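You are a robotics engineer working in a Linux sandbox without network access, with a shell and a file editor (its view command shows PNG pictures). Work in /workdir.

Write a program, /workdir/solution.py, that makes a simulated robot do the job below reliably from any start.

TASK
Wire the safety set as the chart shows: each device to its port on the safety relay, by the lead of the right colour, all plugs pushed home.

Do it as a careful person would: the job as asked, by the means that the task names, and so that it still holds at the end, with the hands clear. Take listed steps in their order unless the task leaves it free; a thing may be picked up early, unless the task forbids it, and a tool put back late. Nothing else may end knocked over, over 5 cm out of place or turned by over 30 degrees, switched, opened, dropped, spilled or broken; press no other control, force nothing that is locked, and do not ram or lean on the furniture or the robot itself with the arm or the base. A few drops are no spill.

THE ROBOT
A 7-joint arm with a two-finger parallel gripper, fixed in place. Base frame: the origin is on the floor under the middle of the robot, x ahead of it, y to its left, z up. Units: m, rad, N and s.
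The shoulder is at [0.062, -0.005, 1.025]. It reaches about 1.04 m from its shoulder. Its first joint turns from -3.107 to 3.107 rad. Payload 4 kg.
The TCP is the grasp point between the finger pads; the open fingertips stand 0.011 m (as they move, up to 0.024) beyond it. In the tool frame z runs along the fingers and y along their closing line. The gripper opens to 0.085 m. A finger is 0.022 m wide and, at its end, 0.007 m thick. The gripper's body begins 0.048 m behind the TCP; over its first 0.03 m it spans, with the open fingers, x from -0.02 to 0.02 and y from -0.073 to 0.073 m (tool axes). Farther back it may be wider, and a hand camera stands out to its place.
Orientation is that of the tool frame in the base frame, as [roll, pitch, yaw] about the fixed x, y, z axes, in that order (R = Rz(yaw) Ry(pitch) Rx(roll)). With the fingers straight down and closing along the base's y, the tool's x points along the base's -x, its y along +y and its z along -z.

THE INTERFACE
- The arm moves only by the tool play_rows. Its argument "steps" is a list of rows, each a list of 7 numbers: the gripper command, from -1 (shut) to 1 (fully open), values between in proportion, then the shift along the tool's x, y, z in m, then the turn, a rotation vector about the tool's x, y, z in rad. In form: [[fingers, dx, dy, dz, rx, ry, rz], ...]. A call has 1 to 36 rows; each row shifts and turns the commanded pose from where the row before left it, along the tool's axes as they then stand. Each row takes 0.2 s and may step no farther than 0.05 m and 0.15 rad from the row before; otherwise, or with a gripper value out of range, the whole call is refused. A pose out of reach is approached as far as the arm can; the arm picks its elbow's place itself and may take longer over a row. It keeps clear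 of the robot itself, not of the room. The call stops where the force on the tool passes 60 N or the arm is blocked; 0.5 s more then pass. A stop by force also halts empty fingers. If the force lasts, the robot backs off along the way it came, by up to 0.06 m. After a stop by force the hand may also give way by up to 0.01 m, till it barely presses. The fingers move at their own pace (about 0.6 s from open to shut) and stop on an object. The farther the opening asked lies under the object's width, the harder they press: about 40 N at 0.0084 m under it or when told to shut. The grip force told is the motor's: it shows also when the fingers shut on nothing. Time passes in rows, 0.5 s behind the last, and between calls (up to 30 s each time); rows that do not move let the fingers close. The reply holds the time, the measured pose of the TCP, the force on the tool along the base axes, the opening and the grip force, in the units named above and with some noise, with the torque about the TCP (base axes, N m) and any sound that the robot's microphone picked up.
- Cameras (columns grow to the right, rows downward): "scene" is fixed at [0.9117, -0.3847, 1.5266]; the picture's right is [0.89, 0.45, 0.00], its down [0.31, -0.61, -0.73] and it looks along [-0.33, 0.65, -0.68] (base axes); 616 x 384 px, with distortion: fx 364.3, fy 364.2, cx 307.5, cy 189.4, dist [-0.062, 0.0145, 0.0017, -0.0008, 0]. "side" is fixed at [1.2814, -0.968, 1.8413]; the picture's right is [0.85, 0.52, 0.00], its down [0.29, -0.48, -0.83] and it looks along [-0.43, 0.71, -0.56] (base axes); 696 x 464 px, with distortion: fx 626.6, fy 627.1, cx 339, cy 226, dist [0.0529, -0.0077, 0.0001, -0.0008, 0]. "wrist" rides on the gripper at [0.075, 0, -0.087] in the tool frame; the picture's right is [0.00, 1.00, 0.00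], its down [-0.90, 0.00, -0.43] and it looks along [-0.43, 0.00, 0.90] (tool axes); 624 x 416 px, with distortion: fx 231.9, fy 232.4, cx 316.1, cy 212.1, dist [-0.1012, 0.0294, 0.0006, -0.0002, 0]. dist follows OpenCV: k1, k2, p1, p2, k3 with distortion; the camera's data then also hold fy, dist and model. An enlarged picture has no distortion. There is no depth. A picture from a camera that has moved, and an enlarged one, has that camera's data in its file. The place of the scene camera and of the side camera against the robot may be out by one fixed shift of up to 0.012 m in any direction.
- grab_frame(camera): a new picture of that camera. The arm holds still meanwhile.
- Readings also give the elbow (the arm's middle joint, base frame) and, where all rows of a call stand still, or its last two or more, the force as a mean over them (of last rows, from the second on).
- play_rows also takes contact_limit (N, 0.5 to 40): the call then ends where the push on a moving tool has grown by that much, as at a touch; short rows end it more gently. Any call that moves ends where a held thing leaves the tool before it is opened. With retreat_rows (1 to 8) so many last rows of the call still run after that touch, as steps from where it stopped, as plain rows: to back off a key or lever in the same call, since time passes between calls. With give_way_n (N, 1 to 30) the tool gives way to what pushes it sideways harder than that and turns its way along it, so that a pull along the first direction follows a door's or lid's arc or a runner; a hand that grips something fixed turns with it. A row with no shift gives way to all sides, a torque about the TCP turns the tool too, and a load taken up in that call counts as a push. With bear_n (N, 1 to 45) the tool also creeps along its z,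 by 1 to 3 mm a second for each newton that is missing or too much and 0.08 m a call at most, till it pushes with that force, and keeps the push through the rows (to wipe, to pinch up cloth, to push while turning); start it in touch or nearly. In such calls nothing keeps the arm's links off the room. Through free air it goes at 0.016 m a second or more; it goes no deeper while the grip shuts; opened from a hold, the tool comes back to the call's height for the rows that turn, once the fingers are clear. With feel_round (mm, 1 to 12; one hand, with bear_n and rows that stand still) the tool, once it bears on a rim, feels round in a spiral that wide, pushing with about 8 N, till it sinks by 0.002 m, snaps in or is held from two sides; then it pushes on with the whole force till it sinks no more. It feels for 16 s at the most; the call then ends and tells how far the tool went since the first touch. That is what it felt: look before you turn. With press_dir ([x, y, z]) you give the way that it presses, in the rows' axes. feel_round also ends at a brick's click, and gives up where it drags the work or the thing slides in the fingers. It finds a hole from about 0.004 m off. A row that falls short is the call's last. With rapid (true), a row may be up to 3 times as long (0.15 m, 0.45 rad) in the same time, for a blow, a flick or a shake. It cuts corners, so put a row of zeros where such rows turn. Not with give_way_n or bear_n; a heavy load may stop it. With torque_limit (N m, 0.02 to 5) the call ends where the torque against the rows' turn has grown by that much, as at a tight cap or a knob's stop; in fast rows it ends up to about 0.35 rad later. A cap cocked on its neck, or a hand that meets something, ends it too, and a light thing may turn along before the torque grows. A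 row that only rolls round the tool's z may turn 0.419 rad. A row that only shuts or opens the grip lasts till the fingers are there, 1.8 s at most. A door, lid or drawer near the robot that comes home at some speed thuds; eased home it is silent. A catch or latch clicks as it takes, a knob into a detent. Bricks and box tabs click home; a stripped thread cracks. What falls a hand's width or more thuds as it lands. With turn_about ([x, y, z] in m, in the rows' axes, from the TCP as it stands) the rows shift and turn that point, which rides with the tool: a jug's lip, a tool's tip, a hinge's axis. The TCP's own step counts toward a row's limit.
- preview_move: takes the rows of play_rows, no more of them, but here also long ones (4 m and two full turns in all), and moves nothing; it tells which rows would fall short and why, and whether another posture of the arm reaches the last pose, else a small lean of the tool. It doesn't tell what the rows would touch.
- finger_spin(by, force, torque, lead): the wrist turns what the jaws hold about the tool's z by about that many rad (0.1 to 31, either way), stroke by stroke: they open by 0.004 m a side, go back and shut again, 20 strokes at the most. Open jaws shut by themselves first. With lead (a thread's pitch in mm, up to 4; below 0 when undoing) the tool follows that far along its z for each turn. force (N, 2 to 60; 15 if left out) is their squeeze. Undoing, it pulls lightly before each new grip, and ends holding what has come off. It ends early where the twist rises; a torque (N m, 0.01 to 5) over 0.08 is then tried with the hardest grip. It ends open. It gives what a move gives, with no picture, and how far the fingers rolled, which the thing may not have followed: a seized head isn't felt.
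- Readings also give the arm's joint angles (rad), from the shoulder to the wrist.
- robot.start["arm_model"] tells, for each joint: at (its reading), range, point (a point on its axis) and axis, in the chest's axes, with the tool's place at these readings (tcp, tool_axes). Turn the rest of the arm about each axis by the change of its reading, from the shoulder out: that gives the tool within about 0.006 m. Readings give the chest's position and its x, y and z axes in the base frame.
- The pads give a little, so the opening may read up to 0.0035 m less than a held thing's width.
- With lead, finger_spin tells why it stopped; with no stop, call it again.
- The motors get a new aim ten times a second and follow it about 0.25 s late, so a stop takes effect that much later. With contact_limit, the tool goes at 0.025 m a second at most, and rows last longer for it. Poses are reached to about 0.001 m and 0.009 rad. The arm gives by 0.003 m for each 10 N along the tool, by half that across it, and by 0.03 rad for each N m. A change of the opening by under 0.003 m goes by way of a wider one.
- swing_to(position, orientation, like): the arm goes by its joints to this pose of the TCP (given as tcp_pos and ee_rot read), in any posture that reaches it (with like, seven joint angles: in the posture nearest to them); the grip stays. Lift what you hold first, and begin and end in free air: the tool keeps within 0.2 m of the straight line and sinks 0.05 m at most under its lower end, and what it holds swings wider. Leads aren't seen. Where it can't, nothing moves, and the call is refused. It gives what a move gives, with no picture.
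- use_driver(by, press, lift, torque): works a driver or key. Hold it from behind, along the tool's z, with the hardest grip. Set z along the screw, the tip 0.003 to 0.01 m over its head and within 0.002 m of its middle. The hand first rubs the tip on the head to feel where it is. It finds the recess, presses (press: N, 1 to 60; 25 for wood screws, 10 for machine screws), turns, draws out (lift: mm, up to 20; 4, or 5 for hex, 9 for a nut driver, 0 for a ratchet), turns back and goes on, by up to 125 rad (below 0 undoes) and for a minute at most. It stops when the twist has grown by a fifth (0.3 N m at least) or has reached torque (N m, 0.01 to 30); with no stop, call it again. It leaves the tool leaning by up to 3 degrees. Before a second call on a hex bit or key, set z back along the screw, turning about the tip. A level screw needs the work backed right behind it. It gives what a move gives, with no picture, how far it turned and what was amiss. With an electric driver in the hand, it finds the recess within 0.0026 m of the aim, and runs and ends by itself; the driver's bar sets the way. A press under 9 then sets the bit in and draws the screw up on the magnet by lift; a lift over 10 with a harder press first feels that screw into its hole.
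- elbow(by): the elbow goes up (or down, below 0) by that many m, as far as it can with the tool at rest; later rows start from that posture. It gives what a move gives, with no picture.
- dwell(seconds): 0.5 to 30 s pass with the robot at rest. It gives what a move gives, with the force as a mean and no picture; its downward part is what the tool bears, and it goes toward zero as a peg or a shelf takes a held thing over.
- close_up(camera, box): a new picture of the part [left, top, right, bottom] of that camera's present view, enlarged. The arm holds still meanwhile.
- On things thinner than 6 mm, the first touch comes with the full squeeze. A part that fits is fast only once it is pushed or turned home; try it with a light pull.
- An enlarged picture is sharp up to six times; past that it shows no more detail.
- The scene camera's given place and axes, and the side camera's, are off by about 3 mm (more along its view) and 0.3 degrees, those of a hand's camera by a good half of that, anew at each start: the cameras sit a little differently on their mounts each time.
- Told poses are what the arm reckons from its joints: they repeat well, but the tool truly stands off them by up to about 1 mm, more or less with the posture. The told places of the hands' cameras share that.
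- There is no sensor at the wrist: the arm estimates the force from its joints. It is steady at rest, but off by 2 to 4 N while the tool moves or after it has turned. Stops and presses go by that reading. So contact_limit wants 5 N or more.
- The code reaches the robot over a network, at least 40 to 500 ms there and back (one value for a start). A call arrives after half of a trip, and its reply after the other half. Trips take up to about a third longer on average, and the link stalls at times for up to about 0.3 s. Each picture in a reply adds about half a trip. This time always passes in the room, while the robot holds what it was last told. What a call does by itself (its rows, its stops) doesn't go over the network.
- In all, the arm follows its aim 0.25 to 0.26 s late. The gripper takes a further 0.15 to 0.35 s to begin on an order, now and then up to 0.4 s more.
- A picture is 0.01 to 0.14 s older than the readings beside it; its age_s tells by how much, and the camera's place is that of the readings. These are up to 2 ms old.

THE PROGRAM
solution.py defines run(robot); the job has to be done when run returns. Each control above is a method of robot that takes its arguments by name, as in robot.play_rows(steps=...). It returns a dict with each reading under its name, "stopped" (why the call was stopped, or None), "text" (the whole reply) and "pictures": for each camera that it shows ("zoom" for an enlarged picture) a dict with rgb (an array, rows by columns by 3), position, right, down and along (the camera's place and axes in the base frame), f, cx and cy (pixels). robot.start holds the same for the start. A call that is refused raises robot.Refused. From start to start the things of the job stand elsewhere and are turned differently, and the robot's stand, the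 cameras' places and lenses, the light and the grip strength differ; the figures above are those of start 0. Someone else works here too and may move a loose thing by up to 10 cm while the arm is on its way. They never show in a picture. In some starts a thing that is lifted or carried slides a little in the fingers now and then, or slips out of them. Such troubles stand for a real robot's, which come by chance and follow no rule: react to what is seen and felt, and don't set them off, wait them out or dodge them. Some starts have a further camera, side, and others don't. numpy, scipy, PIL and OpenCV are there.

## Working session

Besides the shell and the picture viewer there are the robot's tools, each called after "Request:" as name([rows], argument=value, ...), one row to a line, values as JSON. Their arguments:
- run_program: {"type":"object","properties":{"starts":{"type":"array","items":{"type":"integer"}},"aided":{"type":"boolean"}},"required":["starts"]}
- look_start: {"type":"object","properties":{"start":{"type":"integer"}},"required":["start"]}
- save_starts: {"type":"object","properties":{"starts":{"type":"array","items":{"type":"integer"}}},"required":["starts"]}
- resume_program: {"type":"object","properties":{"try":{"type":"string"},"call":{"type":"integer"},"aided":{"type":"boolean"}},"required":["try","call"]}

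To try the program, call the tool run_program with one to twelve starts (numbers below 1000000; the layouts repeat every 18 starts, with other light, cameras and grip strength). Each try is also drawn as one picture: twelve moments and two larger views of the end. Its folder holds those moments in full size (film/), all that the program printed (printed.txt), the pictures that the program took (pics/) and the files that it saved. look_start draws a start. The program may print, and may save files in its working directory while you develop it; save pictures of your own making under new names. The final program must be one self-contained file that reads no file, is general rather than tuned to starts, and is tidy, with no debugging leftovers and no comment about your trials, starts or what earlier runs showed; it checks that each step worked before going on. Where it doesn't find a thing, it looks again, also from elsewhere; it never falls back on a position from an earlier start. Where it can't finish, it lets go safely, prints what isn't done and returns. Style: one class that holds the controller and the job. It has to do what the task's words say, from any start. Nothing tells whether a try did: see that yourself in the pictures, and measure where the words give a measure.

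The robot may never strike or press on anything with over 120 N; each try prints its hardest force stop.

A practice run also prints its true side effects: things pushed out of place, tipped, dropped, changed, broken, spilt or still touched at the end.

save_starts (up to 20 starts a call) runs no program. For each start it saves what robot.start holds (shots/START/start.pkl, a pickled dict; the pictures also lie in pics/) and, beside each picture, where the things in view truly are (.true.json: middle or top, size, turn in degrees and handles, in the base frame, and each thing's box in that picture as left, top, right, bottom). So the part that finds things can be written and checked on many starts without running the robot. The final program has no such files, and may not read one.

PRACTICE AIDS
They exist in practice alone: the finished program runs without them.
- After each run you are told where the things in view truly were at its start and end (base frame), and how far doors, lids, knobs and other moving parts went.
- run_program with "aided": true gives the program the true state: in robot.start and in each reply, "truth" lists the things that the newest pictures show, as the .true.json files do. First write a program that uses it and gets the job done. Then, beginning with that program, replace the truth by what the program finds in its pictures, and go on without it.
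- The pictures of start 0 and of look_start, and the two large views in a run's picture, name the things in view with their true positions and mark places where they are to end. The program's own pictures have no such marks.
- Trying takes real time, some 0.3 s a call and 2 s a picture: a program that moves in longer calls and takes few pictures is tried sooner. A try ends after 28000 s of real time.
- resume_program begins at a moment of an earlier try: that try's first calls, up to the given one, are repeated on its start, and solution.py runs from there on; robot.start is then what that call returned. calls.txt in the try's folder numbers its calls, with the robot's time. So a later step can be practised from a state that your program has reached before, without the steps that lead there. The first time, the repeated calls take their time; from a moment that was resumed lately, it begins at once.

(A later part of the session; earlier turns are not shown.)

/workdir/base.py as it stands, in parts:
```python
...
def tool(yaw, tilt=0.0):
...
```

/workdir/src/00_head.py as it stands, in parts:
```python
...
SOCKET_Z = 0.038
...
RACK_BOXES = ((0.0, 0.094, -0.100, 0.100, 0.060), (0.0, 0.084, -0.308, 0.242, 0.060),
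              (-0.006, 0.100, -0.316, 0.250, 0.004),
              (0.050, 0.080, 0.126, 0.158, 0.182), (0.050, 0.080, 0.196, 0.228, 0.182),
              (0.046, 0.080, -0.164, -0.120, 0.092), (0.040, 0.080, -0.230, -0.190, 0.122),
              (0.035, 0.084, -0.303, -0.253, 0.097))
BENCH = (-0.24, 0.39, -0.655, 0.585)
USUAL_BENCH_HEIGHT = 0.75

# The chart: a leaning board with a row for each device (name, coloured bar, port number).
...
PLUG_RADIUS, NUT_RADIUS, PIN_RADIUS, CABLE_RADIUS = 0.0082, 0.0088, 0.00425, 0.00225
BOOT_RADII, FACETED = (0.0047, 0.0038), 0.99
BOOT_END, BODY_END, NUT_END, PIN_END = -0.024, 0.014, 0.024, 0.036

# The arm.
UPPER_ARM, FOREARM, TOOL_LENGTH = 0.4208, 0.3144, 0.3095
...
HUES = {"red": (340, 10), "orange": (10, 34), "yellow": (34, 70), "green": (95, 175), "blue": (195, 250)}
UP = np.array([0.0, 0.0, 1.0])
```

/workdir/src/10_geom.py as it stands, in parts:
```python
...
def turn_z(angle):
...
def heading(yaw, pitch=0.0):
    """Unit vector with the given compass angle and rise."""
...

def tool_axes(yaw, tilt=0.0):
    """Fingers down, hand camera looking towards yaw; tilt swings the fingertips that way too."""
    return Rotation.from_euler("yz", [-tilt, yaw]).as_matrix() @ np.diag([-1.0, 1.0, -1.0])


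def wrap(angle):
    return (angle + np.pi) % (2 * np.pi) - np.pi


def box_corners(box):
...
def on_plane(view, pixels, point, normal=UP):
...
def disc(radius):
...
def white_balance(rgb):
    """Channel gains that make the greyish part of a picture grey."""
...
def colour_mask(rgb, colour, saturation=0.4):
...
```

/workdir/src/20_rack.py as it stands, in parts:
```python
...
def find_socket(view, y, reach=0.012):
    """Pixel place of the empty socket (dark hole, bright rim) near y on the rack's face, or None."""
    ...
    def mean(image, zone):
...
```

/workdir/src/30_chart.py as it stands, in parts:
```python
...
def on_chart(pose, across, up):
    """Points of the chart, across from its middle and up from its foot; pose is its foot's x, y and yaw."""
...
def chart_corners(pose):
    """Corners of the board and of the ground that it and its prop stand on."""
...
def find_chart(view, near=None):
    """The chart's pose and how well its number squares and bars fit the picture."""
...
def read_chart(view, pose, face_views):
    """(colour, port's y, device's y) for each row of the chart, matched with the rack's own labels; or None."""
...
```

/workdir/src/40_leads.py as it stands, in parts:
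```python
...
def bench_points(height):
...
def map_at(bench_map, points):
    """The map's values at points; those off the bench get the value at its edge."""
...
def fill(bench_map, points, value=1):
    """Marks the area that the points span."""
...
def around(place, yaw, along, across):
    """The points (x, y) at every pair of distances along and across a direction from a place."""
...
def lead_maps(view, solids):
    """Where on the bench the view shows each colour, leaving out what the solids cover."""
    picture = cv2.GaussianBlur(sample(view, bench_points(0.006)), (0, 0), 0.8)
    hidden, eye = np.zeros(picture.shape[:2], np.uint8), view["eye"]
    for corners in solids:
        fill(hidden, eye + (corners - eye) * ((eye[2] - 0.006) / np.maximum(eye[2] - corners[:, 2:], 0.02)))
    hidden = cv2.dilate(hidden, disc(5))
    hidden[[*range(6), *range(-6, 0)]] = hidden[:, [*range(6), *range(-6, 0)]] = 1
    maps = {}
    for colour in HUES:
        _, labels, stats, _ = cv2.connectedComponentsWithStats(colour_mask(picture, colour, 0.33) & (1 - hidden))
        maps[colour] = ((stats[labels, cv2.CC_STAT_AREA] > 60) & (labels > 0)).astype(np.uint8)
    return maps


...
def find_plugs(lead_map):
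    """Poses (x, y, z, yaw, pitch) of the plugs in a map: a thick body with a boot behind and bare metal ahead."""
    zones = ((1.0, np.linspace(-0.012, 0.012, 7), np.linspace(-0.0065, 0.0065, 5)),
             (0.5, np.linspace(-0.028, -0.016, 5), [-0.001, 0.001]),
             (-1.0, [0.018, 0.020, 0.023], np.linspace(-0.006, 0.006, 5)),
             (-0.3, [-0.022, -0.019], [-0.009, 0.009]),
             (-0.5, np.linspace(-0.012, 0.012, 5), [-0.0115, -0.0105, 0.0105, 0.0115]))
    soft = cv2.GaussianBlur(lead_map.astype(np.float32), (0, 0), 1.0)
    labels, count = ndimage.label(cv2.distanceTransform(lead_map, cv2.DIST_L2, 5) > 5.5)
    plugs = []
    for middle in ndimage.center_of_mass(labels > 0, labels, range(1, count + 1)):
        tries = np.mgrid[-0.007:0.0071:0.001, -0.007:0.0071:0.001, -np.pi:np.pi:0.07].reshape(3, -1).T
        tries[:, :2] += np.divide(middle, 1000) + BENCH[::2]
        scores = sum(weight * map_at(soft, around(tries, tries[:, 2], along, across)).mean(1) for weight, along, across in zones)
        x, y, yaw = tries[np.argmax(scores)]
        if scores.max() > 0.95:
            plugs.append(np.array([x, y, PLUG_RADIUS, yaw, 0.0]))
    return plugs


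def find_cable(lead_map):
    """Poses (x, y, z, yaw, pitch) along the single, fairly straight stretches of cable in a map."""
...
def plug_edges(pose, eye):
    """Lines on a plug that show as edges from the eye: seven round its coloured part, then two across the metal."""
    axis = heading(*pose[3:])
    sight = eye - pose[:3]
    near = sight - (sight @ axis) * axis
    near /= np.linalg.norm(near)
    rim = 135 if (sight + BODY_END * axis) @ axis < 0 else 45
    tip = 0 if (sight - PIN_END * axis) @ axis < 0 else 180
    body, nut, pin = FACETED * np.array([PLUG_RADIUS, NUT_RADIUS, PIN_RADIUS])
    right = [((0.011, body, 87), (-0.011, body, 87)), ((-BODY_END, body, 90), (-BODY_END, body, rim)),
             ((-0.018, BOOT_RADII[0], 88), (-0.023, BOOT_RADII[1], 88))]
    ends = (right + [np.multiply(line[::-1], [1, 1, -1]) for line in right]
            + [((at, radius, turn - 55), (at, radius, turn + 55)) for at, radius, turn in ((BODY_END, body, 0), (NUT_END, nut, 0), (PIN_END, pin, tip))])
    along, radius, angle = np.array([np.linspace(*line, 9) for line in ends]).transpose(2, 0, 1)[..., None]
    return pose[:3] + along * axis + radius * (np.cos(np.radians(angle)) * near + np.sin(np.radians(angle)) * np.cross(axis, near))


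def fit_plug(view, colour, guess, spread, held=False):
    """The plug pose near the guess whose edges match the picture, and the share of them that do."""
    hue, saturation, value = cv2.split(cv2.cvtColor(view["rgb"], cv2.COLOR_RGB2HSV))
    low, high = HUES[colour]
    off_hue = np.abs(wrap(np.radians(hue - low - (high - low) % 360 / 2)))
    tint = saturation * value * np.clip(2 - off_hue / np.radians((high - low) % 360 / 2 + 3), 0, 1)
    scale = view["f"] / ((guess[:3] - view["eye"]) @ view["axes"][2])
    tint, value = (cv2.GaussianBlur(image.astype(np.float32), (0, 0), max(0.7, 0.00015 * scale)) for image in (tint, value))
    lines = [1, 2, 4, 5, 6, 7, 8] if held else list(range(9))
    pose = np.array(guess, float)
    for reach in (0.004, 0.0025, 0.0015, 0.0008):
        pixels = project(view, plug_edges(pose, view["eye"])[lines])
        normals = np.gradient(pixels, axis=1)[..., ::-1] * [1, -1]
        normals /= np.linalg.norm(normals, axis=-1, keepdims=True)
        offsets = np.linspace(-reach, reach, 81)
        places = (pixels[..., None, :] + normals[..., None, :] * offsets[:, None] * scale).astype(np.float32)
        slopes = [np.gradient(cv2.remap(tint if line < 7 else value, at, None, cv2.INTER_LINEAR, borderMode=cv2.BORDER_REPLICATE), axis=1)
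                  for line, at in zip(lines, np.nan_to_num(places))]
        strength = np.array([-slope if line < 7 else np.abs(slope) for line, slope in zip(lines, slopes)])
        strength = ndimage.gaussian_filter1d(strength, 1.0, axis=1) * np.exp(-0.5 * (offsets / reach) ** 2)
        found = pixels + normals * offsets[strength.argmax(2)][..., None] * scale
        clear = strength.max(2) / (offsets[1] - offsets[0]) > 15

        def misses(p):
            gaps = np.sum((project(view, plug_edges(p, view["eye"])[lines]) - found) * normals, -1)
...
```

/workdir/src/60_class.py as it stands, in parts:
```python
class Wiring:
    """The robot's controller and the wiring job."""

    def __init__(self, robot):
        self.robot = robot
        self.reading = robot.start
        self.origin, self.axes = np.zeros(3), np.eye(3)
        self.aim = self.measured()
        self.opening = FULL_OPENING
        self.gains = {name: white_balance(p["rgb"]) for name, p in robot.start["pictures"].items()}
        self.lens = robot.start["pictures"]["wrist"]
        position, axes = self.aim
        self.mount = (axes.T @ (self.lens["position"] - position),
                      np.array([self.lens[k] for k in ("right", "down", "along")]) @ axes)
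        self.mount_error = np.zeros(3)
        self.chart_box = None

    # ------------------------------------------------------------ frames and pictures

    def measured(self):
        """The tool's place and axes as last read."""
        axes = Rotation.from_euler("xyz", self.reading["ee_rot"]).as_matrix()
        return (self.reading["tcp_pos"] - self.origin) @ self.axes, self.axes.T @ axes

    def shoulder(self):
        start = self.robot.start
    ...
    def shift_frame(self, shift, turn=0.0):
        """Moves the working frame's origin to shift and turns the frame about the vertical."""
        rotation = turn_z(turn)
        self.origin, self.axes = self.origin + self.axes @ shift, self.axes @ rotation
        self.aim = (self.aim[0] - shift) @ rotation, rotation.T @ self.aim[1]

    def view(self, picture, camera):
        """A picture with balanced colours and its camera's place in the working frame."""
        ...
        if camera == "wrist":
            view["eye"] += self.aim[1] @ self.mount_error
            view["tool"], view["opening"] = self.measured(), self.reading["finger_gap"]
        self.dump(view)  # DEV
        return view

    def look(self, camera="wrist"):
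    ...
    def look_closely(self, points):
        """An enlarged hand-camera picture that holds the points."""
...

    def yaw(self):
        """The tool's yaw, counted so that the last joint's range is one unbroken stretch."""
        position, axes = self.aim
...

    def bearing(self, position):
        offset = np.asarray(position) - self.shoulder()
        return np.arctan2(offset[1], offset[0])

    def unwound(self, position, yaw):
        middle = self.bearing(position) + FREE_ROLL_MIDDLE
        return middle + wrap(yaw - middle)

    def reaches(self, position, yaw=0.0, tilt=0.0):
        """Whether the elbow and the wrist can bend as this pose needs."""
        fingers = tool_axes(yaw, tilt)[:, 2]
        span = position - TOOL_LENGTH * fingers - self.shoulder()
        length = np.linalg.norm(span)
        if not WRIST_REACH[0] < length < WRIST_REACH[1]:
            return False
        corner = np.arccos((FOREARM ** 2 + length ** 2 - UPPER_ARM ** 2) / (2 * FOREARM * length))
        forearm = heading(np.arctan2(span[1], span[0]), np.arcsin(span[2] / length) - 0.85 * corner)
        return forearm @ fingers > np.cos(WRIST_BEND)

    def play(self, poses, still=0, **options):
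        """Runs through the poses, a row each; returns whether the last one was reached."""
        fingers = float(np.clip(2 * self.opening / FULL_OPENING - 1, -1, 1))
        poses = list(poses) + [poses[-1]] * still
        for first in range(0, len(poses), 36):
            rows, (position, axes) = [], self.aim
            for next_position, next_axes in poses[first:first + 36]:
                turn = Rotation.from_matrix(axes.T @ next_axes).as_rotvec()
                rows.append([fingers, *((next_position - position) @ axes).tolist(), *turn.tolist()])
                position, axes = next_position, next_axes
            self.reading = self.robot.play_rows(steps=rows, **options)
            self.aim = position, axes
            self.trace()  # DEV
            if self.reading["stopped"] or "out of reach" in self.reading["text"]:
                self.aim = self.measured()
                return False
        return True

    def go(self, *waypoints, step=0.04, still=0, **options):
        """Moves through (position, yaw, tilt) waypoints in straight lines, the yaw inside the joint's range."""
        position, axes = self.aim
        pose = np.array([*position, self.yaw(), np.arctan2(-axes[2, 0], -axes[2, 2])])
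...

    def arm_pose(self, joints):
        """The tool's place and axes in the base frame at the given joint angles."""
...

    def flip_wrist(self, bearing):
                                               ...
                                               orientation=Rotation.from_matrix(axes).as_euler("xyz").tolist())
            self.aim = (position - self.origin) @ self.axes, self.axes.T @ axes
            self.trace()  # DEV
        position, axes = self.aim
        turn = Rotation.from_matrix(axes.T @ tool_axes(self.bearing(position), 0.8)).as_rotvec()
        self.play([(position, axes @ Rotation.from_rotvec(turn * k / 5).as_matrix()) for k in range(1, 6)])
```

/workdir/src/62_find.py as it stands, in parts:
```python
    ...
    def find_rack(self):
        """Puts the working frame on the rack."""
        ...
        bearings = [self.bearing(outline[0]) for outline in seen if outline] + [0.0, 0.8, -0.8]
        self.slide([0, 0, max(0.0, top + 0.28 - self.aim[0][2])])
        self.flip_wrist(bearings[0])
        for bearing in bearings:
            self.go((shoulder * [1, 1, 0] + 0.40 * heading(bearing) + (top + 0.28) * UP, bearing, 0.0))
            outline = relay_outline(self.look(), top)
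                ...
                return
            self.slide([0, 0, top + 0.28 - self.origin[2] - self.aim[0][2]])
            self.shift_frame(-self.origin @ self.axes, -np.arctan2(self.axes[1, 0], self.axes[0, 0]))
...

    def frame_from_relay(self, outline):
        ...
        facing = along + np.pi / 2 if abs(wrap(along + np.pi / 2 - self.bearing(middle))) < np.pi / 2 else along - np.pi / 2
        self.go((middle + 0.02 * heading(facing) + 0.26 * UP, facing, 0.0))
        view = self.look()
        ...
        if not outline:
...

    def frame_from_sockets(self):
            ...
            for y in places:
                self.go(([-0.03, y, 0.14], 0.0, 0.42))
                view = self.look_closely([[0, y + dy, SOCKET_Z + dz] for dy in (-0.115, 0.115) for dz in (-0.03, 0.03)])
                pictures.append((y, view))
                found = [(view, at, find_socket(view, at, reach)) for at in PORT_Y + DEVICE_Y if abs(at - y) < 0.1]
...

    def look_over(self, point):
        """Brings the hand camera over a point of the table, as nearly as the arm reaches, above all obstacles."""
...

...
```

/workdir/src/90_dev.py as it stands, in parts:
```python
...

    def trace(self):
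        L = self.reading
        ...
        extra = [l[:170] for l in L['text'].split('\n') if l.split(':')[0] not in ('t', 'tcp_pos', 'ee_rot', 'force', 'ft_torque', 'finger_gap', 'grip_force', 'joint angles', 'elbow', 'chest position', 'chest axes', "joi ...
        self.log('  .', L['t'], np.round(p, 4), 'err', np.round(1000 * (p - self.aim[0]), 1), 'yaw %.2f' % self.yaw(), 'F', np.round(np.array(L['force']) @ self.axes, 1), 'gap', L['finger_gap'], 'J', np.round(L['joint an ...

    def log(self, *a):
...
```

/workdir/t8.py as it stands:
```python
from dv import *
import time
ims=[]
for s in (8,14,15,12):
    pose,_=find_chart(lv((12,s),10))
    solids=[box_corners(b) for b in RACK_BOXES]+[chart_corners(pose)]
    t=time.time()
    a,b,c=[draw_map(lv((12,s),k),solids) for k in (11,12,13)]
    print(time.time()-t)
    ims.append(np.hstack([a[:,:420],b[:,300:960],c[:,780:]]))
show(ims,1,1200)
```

View /workdir/pics/m.png

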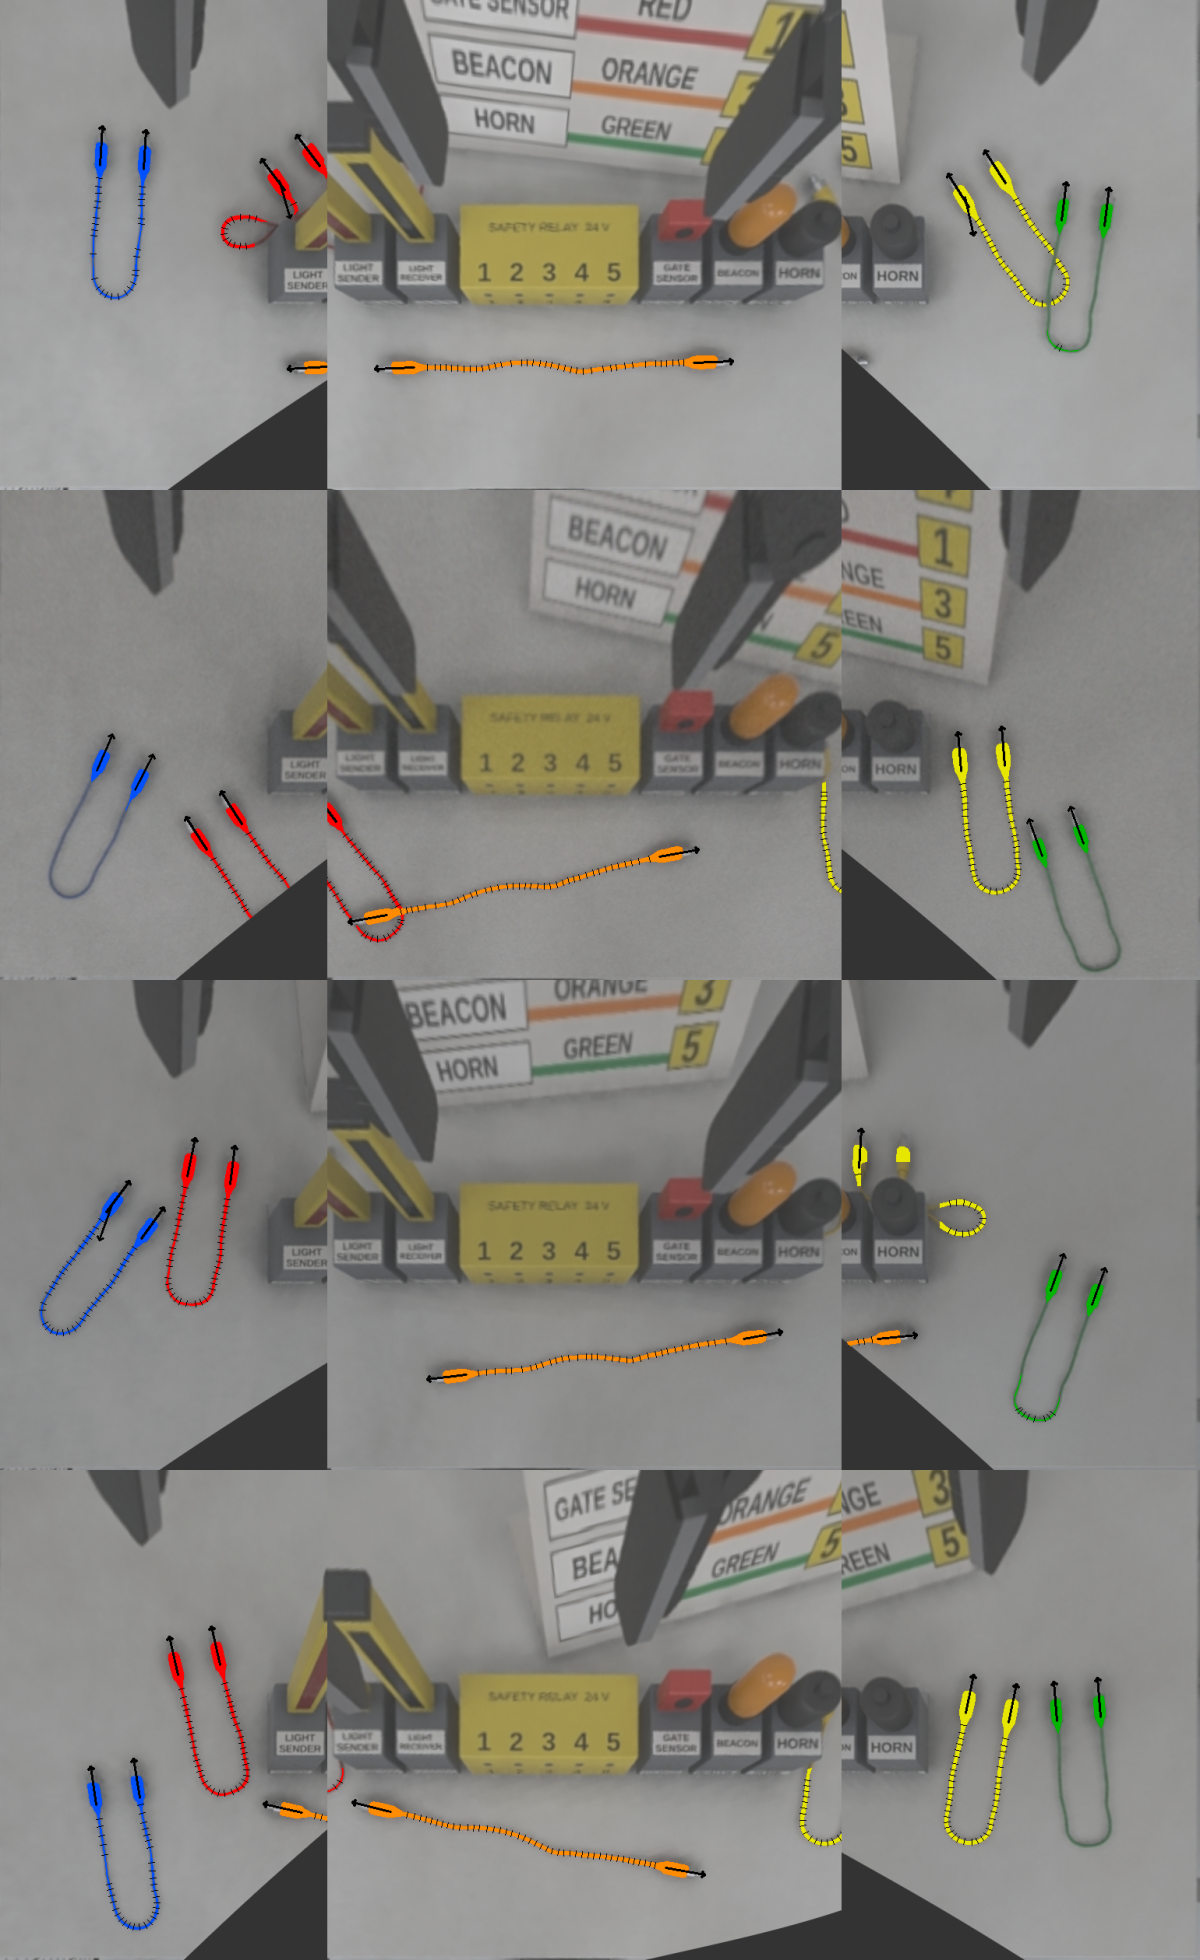

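```bash
cd /workdir; python3 - <<'E'
s=open('src/00_head.py').read()
a=s.index('# The arm.'); b=s.index('HUES =')
s=s[:a]+'''# The arm, and the hand as boxes in the tool frame (x0, x1, half width, whether it widens with the opening, z0, z1).
UPPER_ARM, FOREARM, TOOL_LENGTH = 0.4208, 0.3144, 0.3095
WRIST_REACH = (0.262, 0.715)
WRIST_BEND = 1.88
FREE_ROLL_MIDDLE = 0.5
FINGERTIP, PAD_HALF_WIDTH = 0.024, 0.011
HAND_BOXES = ((-0.011, 0.011, 0.007, True, -0.013, 0.024), (-0.007, 0.007, 0.0135, True, -0.020, 0.0175),
              (-0.014, 0.014, 0.029, True, -0.040, -0.017), (-0.019, 0.019, 0.056, False, -0.050, -0.022),
              (-0.020, 0.020, 0.068, False, -0.100, -0.050), (-0.052, 0.040, 0.038, False, -0.130, -0.075),
              (0.040, 0.097, 0.046, False, -0.130, -0.084), (-0.048, 0.076, 0.048, False, -0.200, -0.130),
              (-0.048, 0.048, 0.048, False, -0.340, -0.200))

# Finger openings, and heights of the TCP.
FULL_OPENING, PLUG_OPENING, CABLE_OPENING, SOCKET_OPENING = 0.085, 0.028, 0.020, 0.022
HOLD_DEPTH, LOW_Z, SAFE_Z, HANG_Z = 0.017, 0.095, 0.31, 0.43

'''+s[b:]
s=s.replace("BOOT_RADII, FACETED = (0.0047, 0.0038), 0.99","BOOT_RADII = (0.0047, 0.0038)")
open('src/00_head.py','w').write(s)

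s=open('src/10_geom.py').read()
a=s.index('def tool_axes'); b=s.index('def wrap')
s=s[:a]+'''def tool_axes(yaw, swing_x=0.0, swing_y=0.0):
    """Fingers down and hand camera looking towards yaw; then the fingertips swung along x and y by those angles."""
    return Rotation.from_rotvec([swing_y, -swing_x, 0]).as_matrix() @ turn_z(yaw) @ np.diag([-1.0, 1.0, -1.0])


'''+s[b:]
s+='''def tint(rgb, colour):
    """How strongly each pixel shows the colour."""
    hue, saturation, value = cv2.split(cv2.cvtColor(rgb, cv2.COLOR_RGB2HSV))
    low, high = HUES[colour]
    half = (high - low) % 360 / 2
    off_hue = np.abs((hue - low - half + 180) % 360 - 180)
    return saturation * value * np.clip((half + 6 - off_hue) / 6, 0, 1)


'''
open('src/10_geom.py','w').write(s)

s=open('src/40_leads.py').read()
s=s.replace('''        _, labels, stats, _ = cv2.connectedComponentsWithStats(colour_mask(picture, colour, 0.33) & (1 - hidden))
''','''        strength = tint(picture, colour)
        shown = colour_mask(picture, colour, 0.16) & (strength > 0.42 * cv2.dilate(strength, disc(4))) & (1 - hidden)
        _, labels, stats, _ = cv2.connectedComponentsWithStats(shown)
''')
s=s.replace('''        x, y, yaw = tries[np.argmax(scores)]
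        if scores.max() > 0.95:
            plugs.append(np.array([x, y, PLUG_RADIUS, yaw, 0.0]))
    return plugs
''','''        x, y, yaw = tries[np.argmax(scores)]
        found.append((scores.max(), np.array([x, y, PLUG_RADIUS, yaw, 0.0])))
    return [plug for score, plug in found if score > 0.95
            and not any(rival > score and np.linalg.norm(other[:2] - plug[:2]) < 0.016 for rival, other in found)]
''').replace("    plugs = []\n","    found = []\n")
a=s.index('    hue, saturation, value = cv2.split'); b=s.index('    scale = view["f"]')
s=s[:a]+s[b:]
s=s.replace('''    tint, value = (cv2.GaussianBlur(image.astype(np.float32), (0, 0), max(0.7, 0.00015 * scale)) for image in (tint, value))''',
'''    coloured, bright = (cv2.GaussianBlur(image, (0, 0), max(0.7, 0.00015 * scale)) for image in (tint(view["rgb"], colour), view["rgb"].max(2)))''')
s=s.replace("tint if line < 7 else value","coloured if line < 7 else bright")
s=s.replace("body, nut, pin = FACETED * np.array([PLUG_RADIUS, NUT_RADIUS, PIN_RADIUS])","body, nut, pin = PLUG_RADIUS, NUT_RADIUS - 0.0002, PIN_RADIUS")
s+='''# ---------------------------------------------------------------- room for the hand

def height_map(solids, margin):
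    """How high things stand on each cell of the bench, with a margin round them; the bench's rim counts as a wall."""
    heights = np.zeros(bench_points(0).shape[:2], np.float32)
    for corners in sorted(solids, key=lambda corners: corners[:, 2].max()):
        fill(heights, corners, corners[:, 2].max() + margin)
    heights[-1] = heights[:, -1] = 1.0
    return cv2.dilate(heights, disc(1000 * margin))


def hand_points(opening):
    """Points all through the hand, in the tool frame."""
    parts = []
    for x0, x1, half, widens, z0, z1 in HAND_BOXES:
        half += widens * opening / 2
        spans = [np.linspace(low, high, int((high - low) / 0.012) + 2) for low, high in ((x0, x1), (-half, half), (z0, z1))]
        parts.append(np.stack(np.meshgrid(*spans), -1).reshape(-1, 3))
    return np.concatenate(parts)


def clutter_map(maps):
    """Everything of the leads that a finger must not land on, the plugs' bare metal included."""
    clutter = np.maximum.reduce(list(maps.values()))
    for lead_map in maps.values():
        for plug in find_plugs(lead_map):
            fill(clutter, around(plug, plug[3], [0, NUT_END], [-NUT_RADIUS, NUT_RADIUS]))
            fill(clutter, around(plug, plug[3], [0, PIN_END], [-PIN_RADIUS, PIN_RADIUS]))
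    return clutter


def finger_room(clutter, pose, opening):
    """How far beside a plug or cable the bench is bare, beyond what the open fingers cover."""
    across = np.arange(pose[2] + 0.004, opening / 2 + 0.03, 0.001)
    along = np.linspace(-1, 1, 14) * (PAD_HALF_WIDTH + 0.002)
    taken = sum(map_at(clutter, around(pose, pose[3], along, side * across)).reshape(len(across), -1).sum(1) for side in (-1, 1))
    return np.append(across[taken > 1], across[-1])[0] - opening / 2 - 0.007


'''
open('src/40_leads.py','w').write(s)

s=open('src/60_class.py').read()
a=s.index('    def __init__'); b=s.index('    # ------------------------------------------------------------ frames')
s=s[:a]+'''    def __init__(self, robot):
        self.robot = robot
        self.reading = robot.start
        self.origin, self.axes = np.zeros(3), np.eye(3)
        self.opening = FULL_OPENING
        self.gains = {name: white_balance(p["rgb"]) for name, p in robot.start["pictures"].items()}
        self.lens = robot.start["pictures"]["wrist"]
        position, axes = self.tool()
        self.mount = (axes.T @ (self.lens["position"] - position),
                      np.array([self.lens[k] for k in ("right", "down", "along")]) @ axes)
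        self.mount_error = np.zeros(3)
        self.face_views = {}
        self.chart = None
        self.last_seen = {}
        self.bad_grips = []
        self.seated = set()

'''+s[b:]
s=s.replace("def measured(self)","def tool(self)").replace("self.measured()","self.tool()")
s=s.replace('''        rotation = turn_z(turn)
        self.origin, self.axes = self.origin + self.axes @ shift, self.axes @ rotation
        self.aim = (self.aim[0] - shift) @ rotation, rotation.T @ self.aim[1]
''','''        self.origin, self.axes = self.origin + self.axes @ shift, self.axes @ turn_z(turn)
''')
s=s.replace('''            view["eye"] += self.aim[1] @ self.mount_error
            view["tool"], view["opening"] = self.tool(), self.reading["finger_gap"]
''','''            view["eye"] += self.tool()[1] @ self.mount_error
            view["tool"], view["opening"] = self.tool(), self.reading["finger_gap"]  # DEV
''')
a=s.index('    def yaw(self)'); b=s.index('    def arm_pose')
s=s[:a]+'''    def bearing(self, position):
        offset = np.asarray(position)[:2] - self.shoulder()[:2]
        return np.arctan2(offset[1], offset[0])

    def pose(self, position, yaw, tilt=0.0):
        """A tool pose (x, y, z, yaw, swing along x and y), its yaw counted within the last joint's range."""
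        middle = self.bearing(position) + FREE_ROLL_MIDDLE
        return np.array([*position, middle + wrap(yaw - middle), *tilt * heading(yaw)[:2]])

    def present_pose(self):
        position, axes = self.tool()
        swing = axes[:2, 2] / np.sinc(np.arccos(np.clip(-axes[2, 2], -1, 1)) / np.pi)
        upright = tool_axes(0, *swing).T @ axes
        return self.pose(position, np.arctan2(upright[0, 1], upright[1, 1])) + [0, 0, 0, 0, *swing]

    def reaches(self, pose):
        """Whether the elbow and the wrist can bend as this pose needs."""
        fingers = tool_axes(*pose[3:])[:, 2]
        span = pose[:3] - TOOL_LENGTH * fingers - self.shoulder()
        length = np.linalg.norm(span)
        if not WRIST_REACH[0] < length < WRIST_REACH[1]:
            return False
        corner = np.arccos((FOREARM ** 2 + length ** 2 - UPPER_ARM ** 2) / (2 * FOREARM * length))
        forearm = heading(np.arctan2(span[1], span[0]), np.arcsin(span[2] / length) - 0.85 * corner)
        return forearm @ fingers > np.cos(WRIST_BEND)

    def leaned(self, pose):
        """The pose, with the fingertips swung out or in as little as it takes to reach it."""
        outwards = np.array([0, 0, 0, 0, *heading(self.bearing(pose))[:2]])
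        options = (pose + side * lean * outwards for lean in np.arange(0, 1.2, 0.02) for side in (1, -1))
        return next(filter(self.reaches, options), pose)

    def play(self, poses, still=1, **options):
        """Runs through (position, axes) poses in rows of lawful length; returns whether the last one was reached."""
        fingers = float(np.clip(2 * self.opening / FULL_OPENING - 1, -1, 1))
        rows, (position, axes) = [], self.tool()
        for next_position, next_axes in poses:
            shift, turn = next_position - position, Rotation.from_matrix(axes.T @ next_axes).as_rotvec()
            count = int(max(np.linalg.norm(shift) / 0.048, np.linalg.norm(turn) / 0.145)) + 1
            for _ in range(count):
                rows.append([fingers, *(shift @ axes / count).tolist(), *(turn / count).tolist()])
                axes = axes @ Rotation.from_rotvec(turn / count).as_matrix()
            position = next_position
        rows += [[fingers, 0, 0, 0, 0, 0, 0]] * still
        for first in range(0, len(rows), 36):
            self.reading = self.robot.play_rows(steps=rows[first:first + 36], **options)
            self.trace(position if first + 36 >= len(rows) else None)  # DEV
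            if self.reading["stopped"] or "out of reach" in self.reading["text"]:
                return False
        return True

    def go(self, *targets, step=0.04, **options):
        """Moves through poses in straight lines, leaning the tool where the arm needs that."""
        pose, path = self.present_pose(), []
        for target in map(self.leaned, targets):
            change = target - pose
            count = int(max(np.linalg.norm(change[:3]), 0.3 * np.linalg.norm(change[3:])) / step) + 1
            path += [self.leaned(between) for between in np.linspace(pose, target, count + 1)[1:]]
            pose = target
        return self.play([(pose[:3], tool_axes(*pose[3:])) for pose in path], **options)

    def slide(self, shift, **options):
        return self.go(self.present_pose() + [*shift, 0, 0, 0], **options)

    def travel(self, target):
        """Rises to the safe height, goes across to above the target, and comes down to it."""
        here = self.present_pose()
        risen, above = (pose + [0, 0, max(0.0, SAFE_Z - pose[2]), 0, 0, 0] for pose in (here, target))
        return self.go(risen, above, target)

    def set_fingers(self, opening):
        self.opening = opening
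        self.play([], still=4)

'''+s[b:]
s=s.replace('''            self.aim = (position - self.origin) @ self.axes, self.axes.T @ axes
            self.trace()  # DEV
        position, axes = self.aim
        turn = Rotation.from_matrix(axes.T @ tool_axes(self.bearing(position), 0.8)).as_rotvec()
        self.play([(position, axes @ Rotation.from_rotvec(turn * k / 5).as_matrix()) for k in range(1, 6)])
''','''            self.trace()  # DEV
        position = self.tool()[0]
        self.play([(position, tool_axes(*self.pose(position, self.bearing(position), 0.8)[3:]))])
''')
open('src/60_class.py','w').write(s)

s=open('src/62_find.py').read()
s=s.replace('''        self.slide([0, 0, max(0.0, top + 0.28 - self.aim[0][2])])
''','''        position, axes = self.tool()
        self.play([(position + max(0.0, top + 0.28 - position[2]) * UP, axes)])
''')
s=s.replace("self.go((shoulder * [1, 1, 0] + 0.40 * heading(bearing) + (top + 0.28) * UP, bearing, 0.0))","self.go(self.pose(shoulder * [1, 1, 0] + 0.40 * heading(bearing) + (top + 0.28) * UP, bearing))")
s=s.replace("self.origin[2] - self.aim[0][2]","self.origin[2] - self.tool()[0][2]")
s=s.replace("self.go((middle + 0.02 * heading(facing) + 0.26 * UP, facing, 0.0))","self.go(self.pose(middle + 0.02 * heading(facing) + 0.26 * UP, facing))")
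s=s.replace('''                self.go(([-0.03, y, 0.14], 0.0, 0.42))
                view = self.look_closely([[0, y + dy, SOCKET_Z + dz] for dy in (-0.115, 0.115) for dz in (-0.03, 0.03)])
''','''                view = self.look_at_face(y)
''')
a=s.index('    def look_over')
s=s[:a]+'''    def look_at_face(self, y):
        self.go(self.pose([-0.03, y, 0.14], 0.0, 0.42))
        return self.look_closely([[0, y + dy, SOCKET_Z + dz] for dy in (-0.115, 0.115) for dz in (-0.03, 0.03)])

    def feel_bench(self):
        """Touches a bare spot of the bench, which corrects the frame's height and that of the hand camera."""
        clutter = np.maximum.reduce(list(self.look_over([-0.12, 0.0]).values()))
        room = cv2.distanceTransform(1 - clutter, cv2.DIST_L2, 5)
        spots = [self.pose([x, y, FINGERTIP], 0.0) for x in np.arange(-0.06, -0.2, -0.02) for y in np.arange(-0.14, 0.15, 0.02)]
        spot = max(filter(self.reaches, spots), key=lambda spot: min(map_at(room, spot), 50))
        self.opening = 0.0
        self.travel(spot + [0, 0, 0.012, 0, 0, 0])
        unloaded = self.reading["force"][2]
        if self.slide([0, 0, -0.02], step=0.001, contact_limit=6):
            raise RuntimeError("the bench was not felt")
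        self.log('touch', self.tool()[0][2] - FINGERTIP, self.reading["force"][2] - unloaded)  # DEV
        error = self.tool()[0][2] - FINGERTIP
        self.shift_frame(error * UP)
        self.mount_error[2] -= error
        self.slide([0, 0, 0.02])

    def find_wiring(self):
        """Reads the chart: (colour, port's y, device's y) for each lead."""
        for y, z in ((0.0, 0.36), (-0.15, 0.38), (0.15, 0.38)):
            self.opening = FULL_OPENING
            self.travel(self.pose([0.05, y, z], 0.0, 0.65))
            pose, fit = find_chart(self.look())
            if fit > 0.5:
                view = self.look_closely(on_chart(pose, np.array([-0.22, 0.2] * 2), np.repeat([0.0, 0.24], 2)))
                self.chart = find_chart(view, pose)[0]
                wires = read_chart(view, self.chart, self.face_views)
                self.log('chart', pose, fit, self.chart, wires)  # DEV
                if wires:
                    return wires
        raise RuntimeError("the chart could not be read")

'''
open('src/62_find.py','w').write(s)

s=open('src/90_dev.py').read()
s=s.replace("def trace(self):","def trace(self, aim=None):").replace("self.measured()","self.tool()").replace("np.round(1000 * (p - self.aim[0]), 1), 'yaw %.2f' % self.yaw()","None if aim is None else np.round(1000 * (p - aim), 1), 'ang', np.round(self.present_pose()[3:], 3)")
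s=s.replace("self.log('  .', L['t']","self.log('  .', self.dumps, L['t']")
s+='''    def truth(self, colour, near, reply=None):
        T = getattr(self, 'last_truth', None)
        if not T: return None
        T = T['things'] if isinstance(T, dict) else T
        P = [((np.array(t['centre']) - self.origin) @ self.axes, t.get('tilt')) for t in T if t['name'] == colour + ' plug']
        return min(P, key=lambda p: np.linalg.norm(p[0] - near[:3]), default=None)

'''
open('src/90_dev.py','w').write(s)
E
cat > src/64_grip.py <<'E'
    # ------------------------------------------------------------ finding and gripping a lead

    def solids(self):
        """The corners of everything that stands on the bench."""
        plugs = [(BOOT_END - NUT_END, 0, y - NUT_RADIUS, y + NUT_RADIUS, SOCKET_Z + NUT_RADIUS) for y in self.seated]
        return [box_corners(box) for box in (*RACK_BOXES, *plugs)] + ([] if self.chart is None else [chart_corners(self.chart)])

    def look_over(self, spot):
        """Maps of the leads from above a spot of the bench, or from as near to it as the arm reaches."""
        yaw, foot = self.bearing(spot), np.array([*spot[:2], SAFE_Z])
        for back in np.arange(0.0, 0.6, 0.02):
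            tilt = max(0.0, np.arctan2(back, 0.38) - 0.2)
            pose = self.pose(foot - (back - 0.075 * np.cos(tilt) - 0.087 * np.sin(tilt)) * heading(yaw), yaw, tilt)
            if self.reaches(pose):
                break
        self.travel(pose)
        maps = lead_maps(self.look(), self.solids())
        for colour, lead_map in maps.items():
            if lead_map.sum() > 400:
                self.last_seen[colour] = np.argwhere(lead_map).mean(0) / 1000 + BENCH[::2]
        return maps

    def grip_pose(self, part, tilt=0.0, turn=0.0):
        """The tool pose that takes a plug or a stretch of cable with the fingertips just above the bench."""
        yaw, fingers = part[3] + turn, heading(part[3] + turn, tilt - np.pi / 2)
        if part[2] > CABLE_RADIUS:
            return self.pose(part[:3] - HOLD_DEPTH * fingers, yaw, tilt)
        corner = FINGERTIP * fingers - np.sign(tilt) * 0.7 * PAD_HALF_WIDTH * heading(yaw, tilt)
        lowest = FINGERTIP * np.cos(tilt) + PAD_HALF_WIDTH * abs(np.sin(tilt))
        return self.pose([*(part[:2] - corner[:2]), lowest], yaw, tilt)

    def fits(self, pose, opening, heights):
        """Whether the arm reaches the pose with the hand clear of all that stands on the bench."""
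        points = pose[:3] + hand_points(opening) @ tool_axes(*pose[3:]).T
        return self.reaches(pose + [0, 0, 0.03, 0, 0, 0]) and self.reaches(pose) and np.all(points[:, 2] > map_at(heights, points) - 0.002)

    def plug_grips(self, maps, colour):
        """(plug, tool pose, opening) for each plug that can be taken ready for its socket, the roomiest first."""
        clutter, heights = clutter_map(maps), height_map(self.solids(), 0.007)
        grips = [(plug, self.grip_pose(plug), PLUG_OPENING) for plug in find_plugs(maps[colour])]
        rooms = [min(finger_room(clutter, plug, opening), 0.015) - 0.01 * np.linalg.norm(plug[:2] - self.shoulder()[:2]) for plug, _, opening in grips]
        return [grips[k] for k in np.argsort(rooms)[::-1]
                if finger_room(clutter, grips[k][0], PLUG_OPENING) > 0.002 and self.fits(*grips[k][1:], heights)]

    def cable_grips(self, maps, colour):
        """(stretch, tool pose, opening) for holds on the cable: upright, roomy and somewhat off its middle first."""
        clutter, plugs = clutter_map(maps), find_plugs(maps[colour])
        options = []
        for stretch in find_cable(maps[colour]):
            room = finger_room(clutter, stretch, CABLE_OPENING)
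            from_plug = min((np.linalg.norm(plug[:2] - stretch[:2]) for plug in plugs), default=0.12)
            if room > 0.0 and from_plug > 0.045:
                options += [(abs(from_plug - 0.12) - 4 * min(room, 0.012) + 0.3 * abs(tilt) + 0.01 * (turn > 0), stretch, tilt, turn)
                            for tilt in (0.0, 0.15, -0.15, 0.3, -0.3, 0.5, -0.5) for turn in (0.0, np.pi)]
        for margin in (0.018, 0.007):
            heights = height_map(self.solids(), margin)
            for _, stretch, tilt, turn in sorted(options, key=lambda option: option[0]):
                if self.fits(self.grip_pose(stretch, tilt, turn), CABLE_OPENING, heights):
                    yield stretch, self.grip_pose(stretch, tilt, turn), CABLE_OPENING

    def find_grip(self, colour, by_cable):
        """Looks where the lead was last seen, and then all over the bench, for a hold on it; or None."""
        def untried(grips):
            return next((grip for grip in grips if all(np.linalg.norm(grip[0][:2] - bad) > 0.01 for bad in self.bad_grips)), None)

        self.opening = FULL_OPENING
        for spot in [self.last_seen[colour]] * (colour in self.last_seen) + list(SEARCH_SPOTS):
            maps = self.look_over(spot)
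            if maps[colour].sum() > 400:
                if np.linalg.norm(self.last_seen[colour] - spot) > 0.12:
                    maps = self.look_over(self.last_seen[colour])
                grip = untried(self.plug_grips(maps, colour)) or by_cable and untried(self.cable_grips(maps, colour))
                if grip:
                    return grip
        return None

    def pick(self, colour, part, pose, opening):
        """Checks a planned grip from close by and takes it; returns whether the fingers hold the part."""
        is_plug = part[2] > CABLE_RADIUS
        self.log('pick', colour, part, pose)  # DEV
        self.opening = opening
        if not self.travel(pose + [0, 0, 0.045, 0, 0, 0]):
            self.bad_grips.append(part[:2])
            return False
        view = self.look_closely(part[:3] + 0.045 * np.array([heading(angle) for angle in range(6)]))
        maps = lead_maps(view, self.solids())
        seen = min((find_plugs if is_plug else find_cable)(maps[colour]), key=lambda seen: np.linalg.norm(seen[:2] - part[:2]), default=None)
        if seen is None or np.linalg.norm(seen[:2] - part[:2]) > 0.012:
            self.log('  not there', seen)  # DEV
            return False
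        if is_plug:
            seen, fit = fit_plug(view, colour, seen, np.array([0.003, 0.003, 0.002, 0.1, 0.05]))
            self.log('  fit', self.dumps, seen, fit)  # DEV
            if abs(seen[2] - PLUG_RADIUS) < 0.003:
                seen[:3] = view["eye"] + (seen[:3] - view["eye"]) * (view["eye"][2] - PLUG_RADIUS) / (view["eye"][2] - seen[2])
            pose = self.grip_pose(seen)
        else:
            pose = pose + [*(seen[:2] - part[:2]), 0, 0, 0, 0]
        if self.go(pose + [0, 0, 0.02, 0, 0, 0]) and self.go(pose, step=0.004, contact_limit=10):
            self.set_fingers(0.0)
            if self.holds(is_plug):
                return True
        self.log('  missed')  # DEV
        self.bad_grips.append(part[:2])
        self.set_fingers(opening)
        self.slide([0, 0, 0.05])
        return False

    def holds(self, plug=True):
        low, high = (0.0125, 0.018) if plug else (0.0012, 0.007)
        return low < self.reading["finger_gap"] < high

E
cat > src/66_wire.py <<'E'
    # ------------------------------------------------------------ laying out and plugging in

    def find_landing(self, colour, y, side, length):
        """A bare spot in front of the rack for a lead's free plug, that far to one side of y and within reach."""
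        maps = self.look_over([-0.13, y + side * length])
        clutter = np.maximum.reduce([lead_map for other, lead_map in maps.items() if other != colour])
        room = cv2.distanceTransform(1 - clutter, cv2.DIST_L2, 5) / 1000
        spots = [np.array([x, y + side * (length - short), PLUG_RADIUS, side * np.pi / 2, 0.0])
                 for x in np.arange(-0.17, -0.069, 0.01) for short in np.arange(0, 0.061, 0.01)]

        def merit(spot):
            inside = all(self.reaches(self.grip_pose(spot + [dx, 0, 0, 0, 0])) for dx in (-0.04, 0.04))
            return inside + min(map_at(room, spot), 0.07) - 0.3 * abs(spot[0] + 0.12) + 0.2 * abs(spot[1] - y)

        return max(spots, key=merit)[:2]

    def lay_out(self, landing, end, behind, hang):
        """Lifts the held lead till it hangs, sets its free plug down on the landing, and lays it from there to end."""
        here = self.present_pose()
        x, y = here[:2]
        if x > -0.03:
            y = max(y, 0.32) if y > 0 else min(y, -0.39)
        toward = np.arctan2(*(end[:2] - landing)[::-1])
        start = landing + (behind - PIN_END) * heading(toward)[:2]
        way = [here + [0, 0, 0.24 - here[2], 0, 0, 0], np.array([x, y, 0.27, *here[3:]]),
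               self.pose([min(x, -0.1), y, HANG_Z], here[3]), self.pose([*start, HANG_Z], toward)]
        if not (self.slide([0, 0, 0.04], step=0.01) and self.go(*way, step=0.03, still=5)):
            return False
        self.look("scene")  # DEV
        touch = self.pose([*start, hang], toward)
        half = self.pose((touch[:3] + end[:3]) / 2, toward)
        return self.go(touch, half, end, step=0.02)

    def held_plug(self, colour, socket):
        """The pose of the plug in the fingers and the place of the socket before it, from one picture."""
        position, axes = self.tool()
        guess = np.array([*position + HOLD_DEPTH * axes[:, 2], self.present_pose()[3], np.arcsin(-axes[2, 0])])
        view = self.look_closely([guess[:3] + [-0.035, 0, 0], guess[:3] + [0.062, 0, 0]])
        tries = [fit_plug(view, colour, guess + [shift, 0, 0, 0, 0], np.array([0.01, 0.003, 0.005, 0.03, 0.1]), held=True)
                 for shift in (0.0, -0.005, 0.005)]
        plug, fit = max(tries, key=lambda found: found[1])
        pixel = find_socket(view, socket[1], 0.005)
        if pixel is not None:
            socket = on_plane(view, pixel, socket, heading(0))
        self.log('  held', self.dumps, np.round((plug - guess) * 1000, 1), fit, 'socket', pixel is not None and np.round(socket * 1000, 1))  # DEV
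        return (plug if fit > 0.55 else None), socket, view["eye"]

    def plug_in(self, colour, y):
        """Pushes the held plug home in the socket at y and lets go of it; returns whether it is seated."""
        socket = np.array([0.0, y, SOCKET_Z])
        self.go(self.pose(socket + [-PIN_END - 0.012, 0, HOLD_DEPTH], 0.0), step=0.015)
        for attempt in range(4):
            if not self.holds():
                return False
            plug, seen, eye = self.held_plug(colour, socket)
            if plug is None or abs(plug[4]) > 0.35:
                return False
            tip = plug[:3] + PIN_END * heading(*plug[3:])
            position, axes = self.tool()
            level = Rotation.from_euler("zy", [-plug[3], plug[4]]).as_matrix()
            ready = seen + [-0.004, 0, 0] + level @ (position - tip), level @ axes
            self.play([ready])
            self.play([ready])
            self.slide([0.020, 0, 0], step=0.002, contact_limit=22)
            depth = self.tool()[0][0] - ready[0][0] - 0.004
            self.log('  push', colour, y, 'depth', round(depth * 1000, 1), 'snap' in self.reading["text"])  # DEV
            if depth > PIN_END - NUT_END - 0.003 and self.holds():
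                self.set_fingers(SOCKET_OPENING)
                self.slide([0, 0, LOW_Z - self.tool()[0][2]], step=0.01)
                self.seated.add(y)
                return True
            self.slide([-0.012 - depth, 0, 0], step=0.004)
        return False

    def put_down(self):
        """Sets what the fingers hold down in front of the rack and draws the hand up."""
        here = self.present_pose()
        spot = self.pose([min(here[0], -0.10), here[1], max(here[2], LOW_Z)], here[3])
        if self.reading["finger_gap"] > 0.001 and self.go(spot):
            self.slide([0, 0, 0.035 - spot[2]], step=0.005, contact_limit=8)
        self.set_fingers(PLUG_OPENING)
        self.slide([0, 0, 0.08])

    def connect_port(self, colour, port, device):
        """Plugs one end of a loose lead into its port, with the other laid out on the device's side."""
        side = np.sign(device - port)
        landing = self.find_landing(colour, port, side, 0.31)
        grip = self.find_grip(colour, by_cable=True)
        self.log('connect_port', colour, landing)  # DEV
        if not grip or not self.pick(colour, *grip):
            return
        self.last_seen[colour], self.bad_grips = landing, []
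        if grip[0][2] > CABLE_RADIUS:
            if self.lay_out(landing, self.pose([-0.06, port, LOW_Z], 0.0), 0.07, 0.39) and self.plug_in(colour, port):
                return
        else:
            self.lay_out(landing, self.pose([landing[0], landing[1] - side * 0.22, LOW_Z], -side * np.pi / 2), 0.0, 0.32)
        self.put_down()

    def connect_end(self, colour, y):
        """Plugs the free end of a half-connected lead into the socket at y."""
        grip = self.find_grip(colour, by_cable=False)
        if not grip or not self.pick(colour, *grip):
            return
        here = self.present_pose()
        self.bad_grips = []
        if not (self.go(here + [0, 0, LOW_Z - here[2], 0, 0, 0], self.pose([-0.06, y, LOW_Z], 0.0), step=0.015) and self.plug_in(colour, y)):
            self.put_down()

    def connect(self, colour, port, device):
        for _ in range(3):
            empty = [y for y in (port, device) if y not in self.seated]
            if len(empty) == 2:
                self.connect_port(colour, port, device)
            elif empty:
                self.connect_end(colour, empty[0])

E
cat > src/95_job.py <<'E'
    def run(self):
        self.find_rack()
        wires = self.find_wiring()
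        self.feel_bench()
        self.log('frame', self.origin, np.degrees(np.arctan2(self.axes[1, 0], self.axes[0, 0])), self.shoulder(), 'dumps', self.dumps)
        for spot in SEARCH_SPOTS[:3]:
            self.look_over(spot)
        wires.sort(key=lambda wire: (abs(self.last_seen.get(wire[0], [0, 1])[1]) > 0.15, abs(wire[2])))
        for wire in wires:
            self.connect(*wire)
        self.look_over([-0.1, 0])
        print(sorted(self.seated))


def run(robot):
    Wiring(robot).run()
E
python3 - <<'E'
s=open('/workdir/src/00_head.py').read()
s=s.replace("USUAL_BENCH_HEIGHT = 0.75","USUAL_BENCH_HEIGHT = 0.75\nSEARCH_SPOTS = ((0.0, 0.40), (0.0, -0.44), (-0.12, 0.0), (0.17, 0.22), (0.14, -0.26), (0.12, 0.0))")
open('/workdir/src/00_head.py','w').write(s)
E
./build.sh; python3 t8.py
```

```text
6.802403450012207
4.36316180229187
4.458697319030762
4.401756763458252
```

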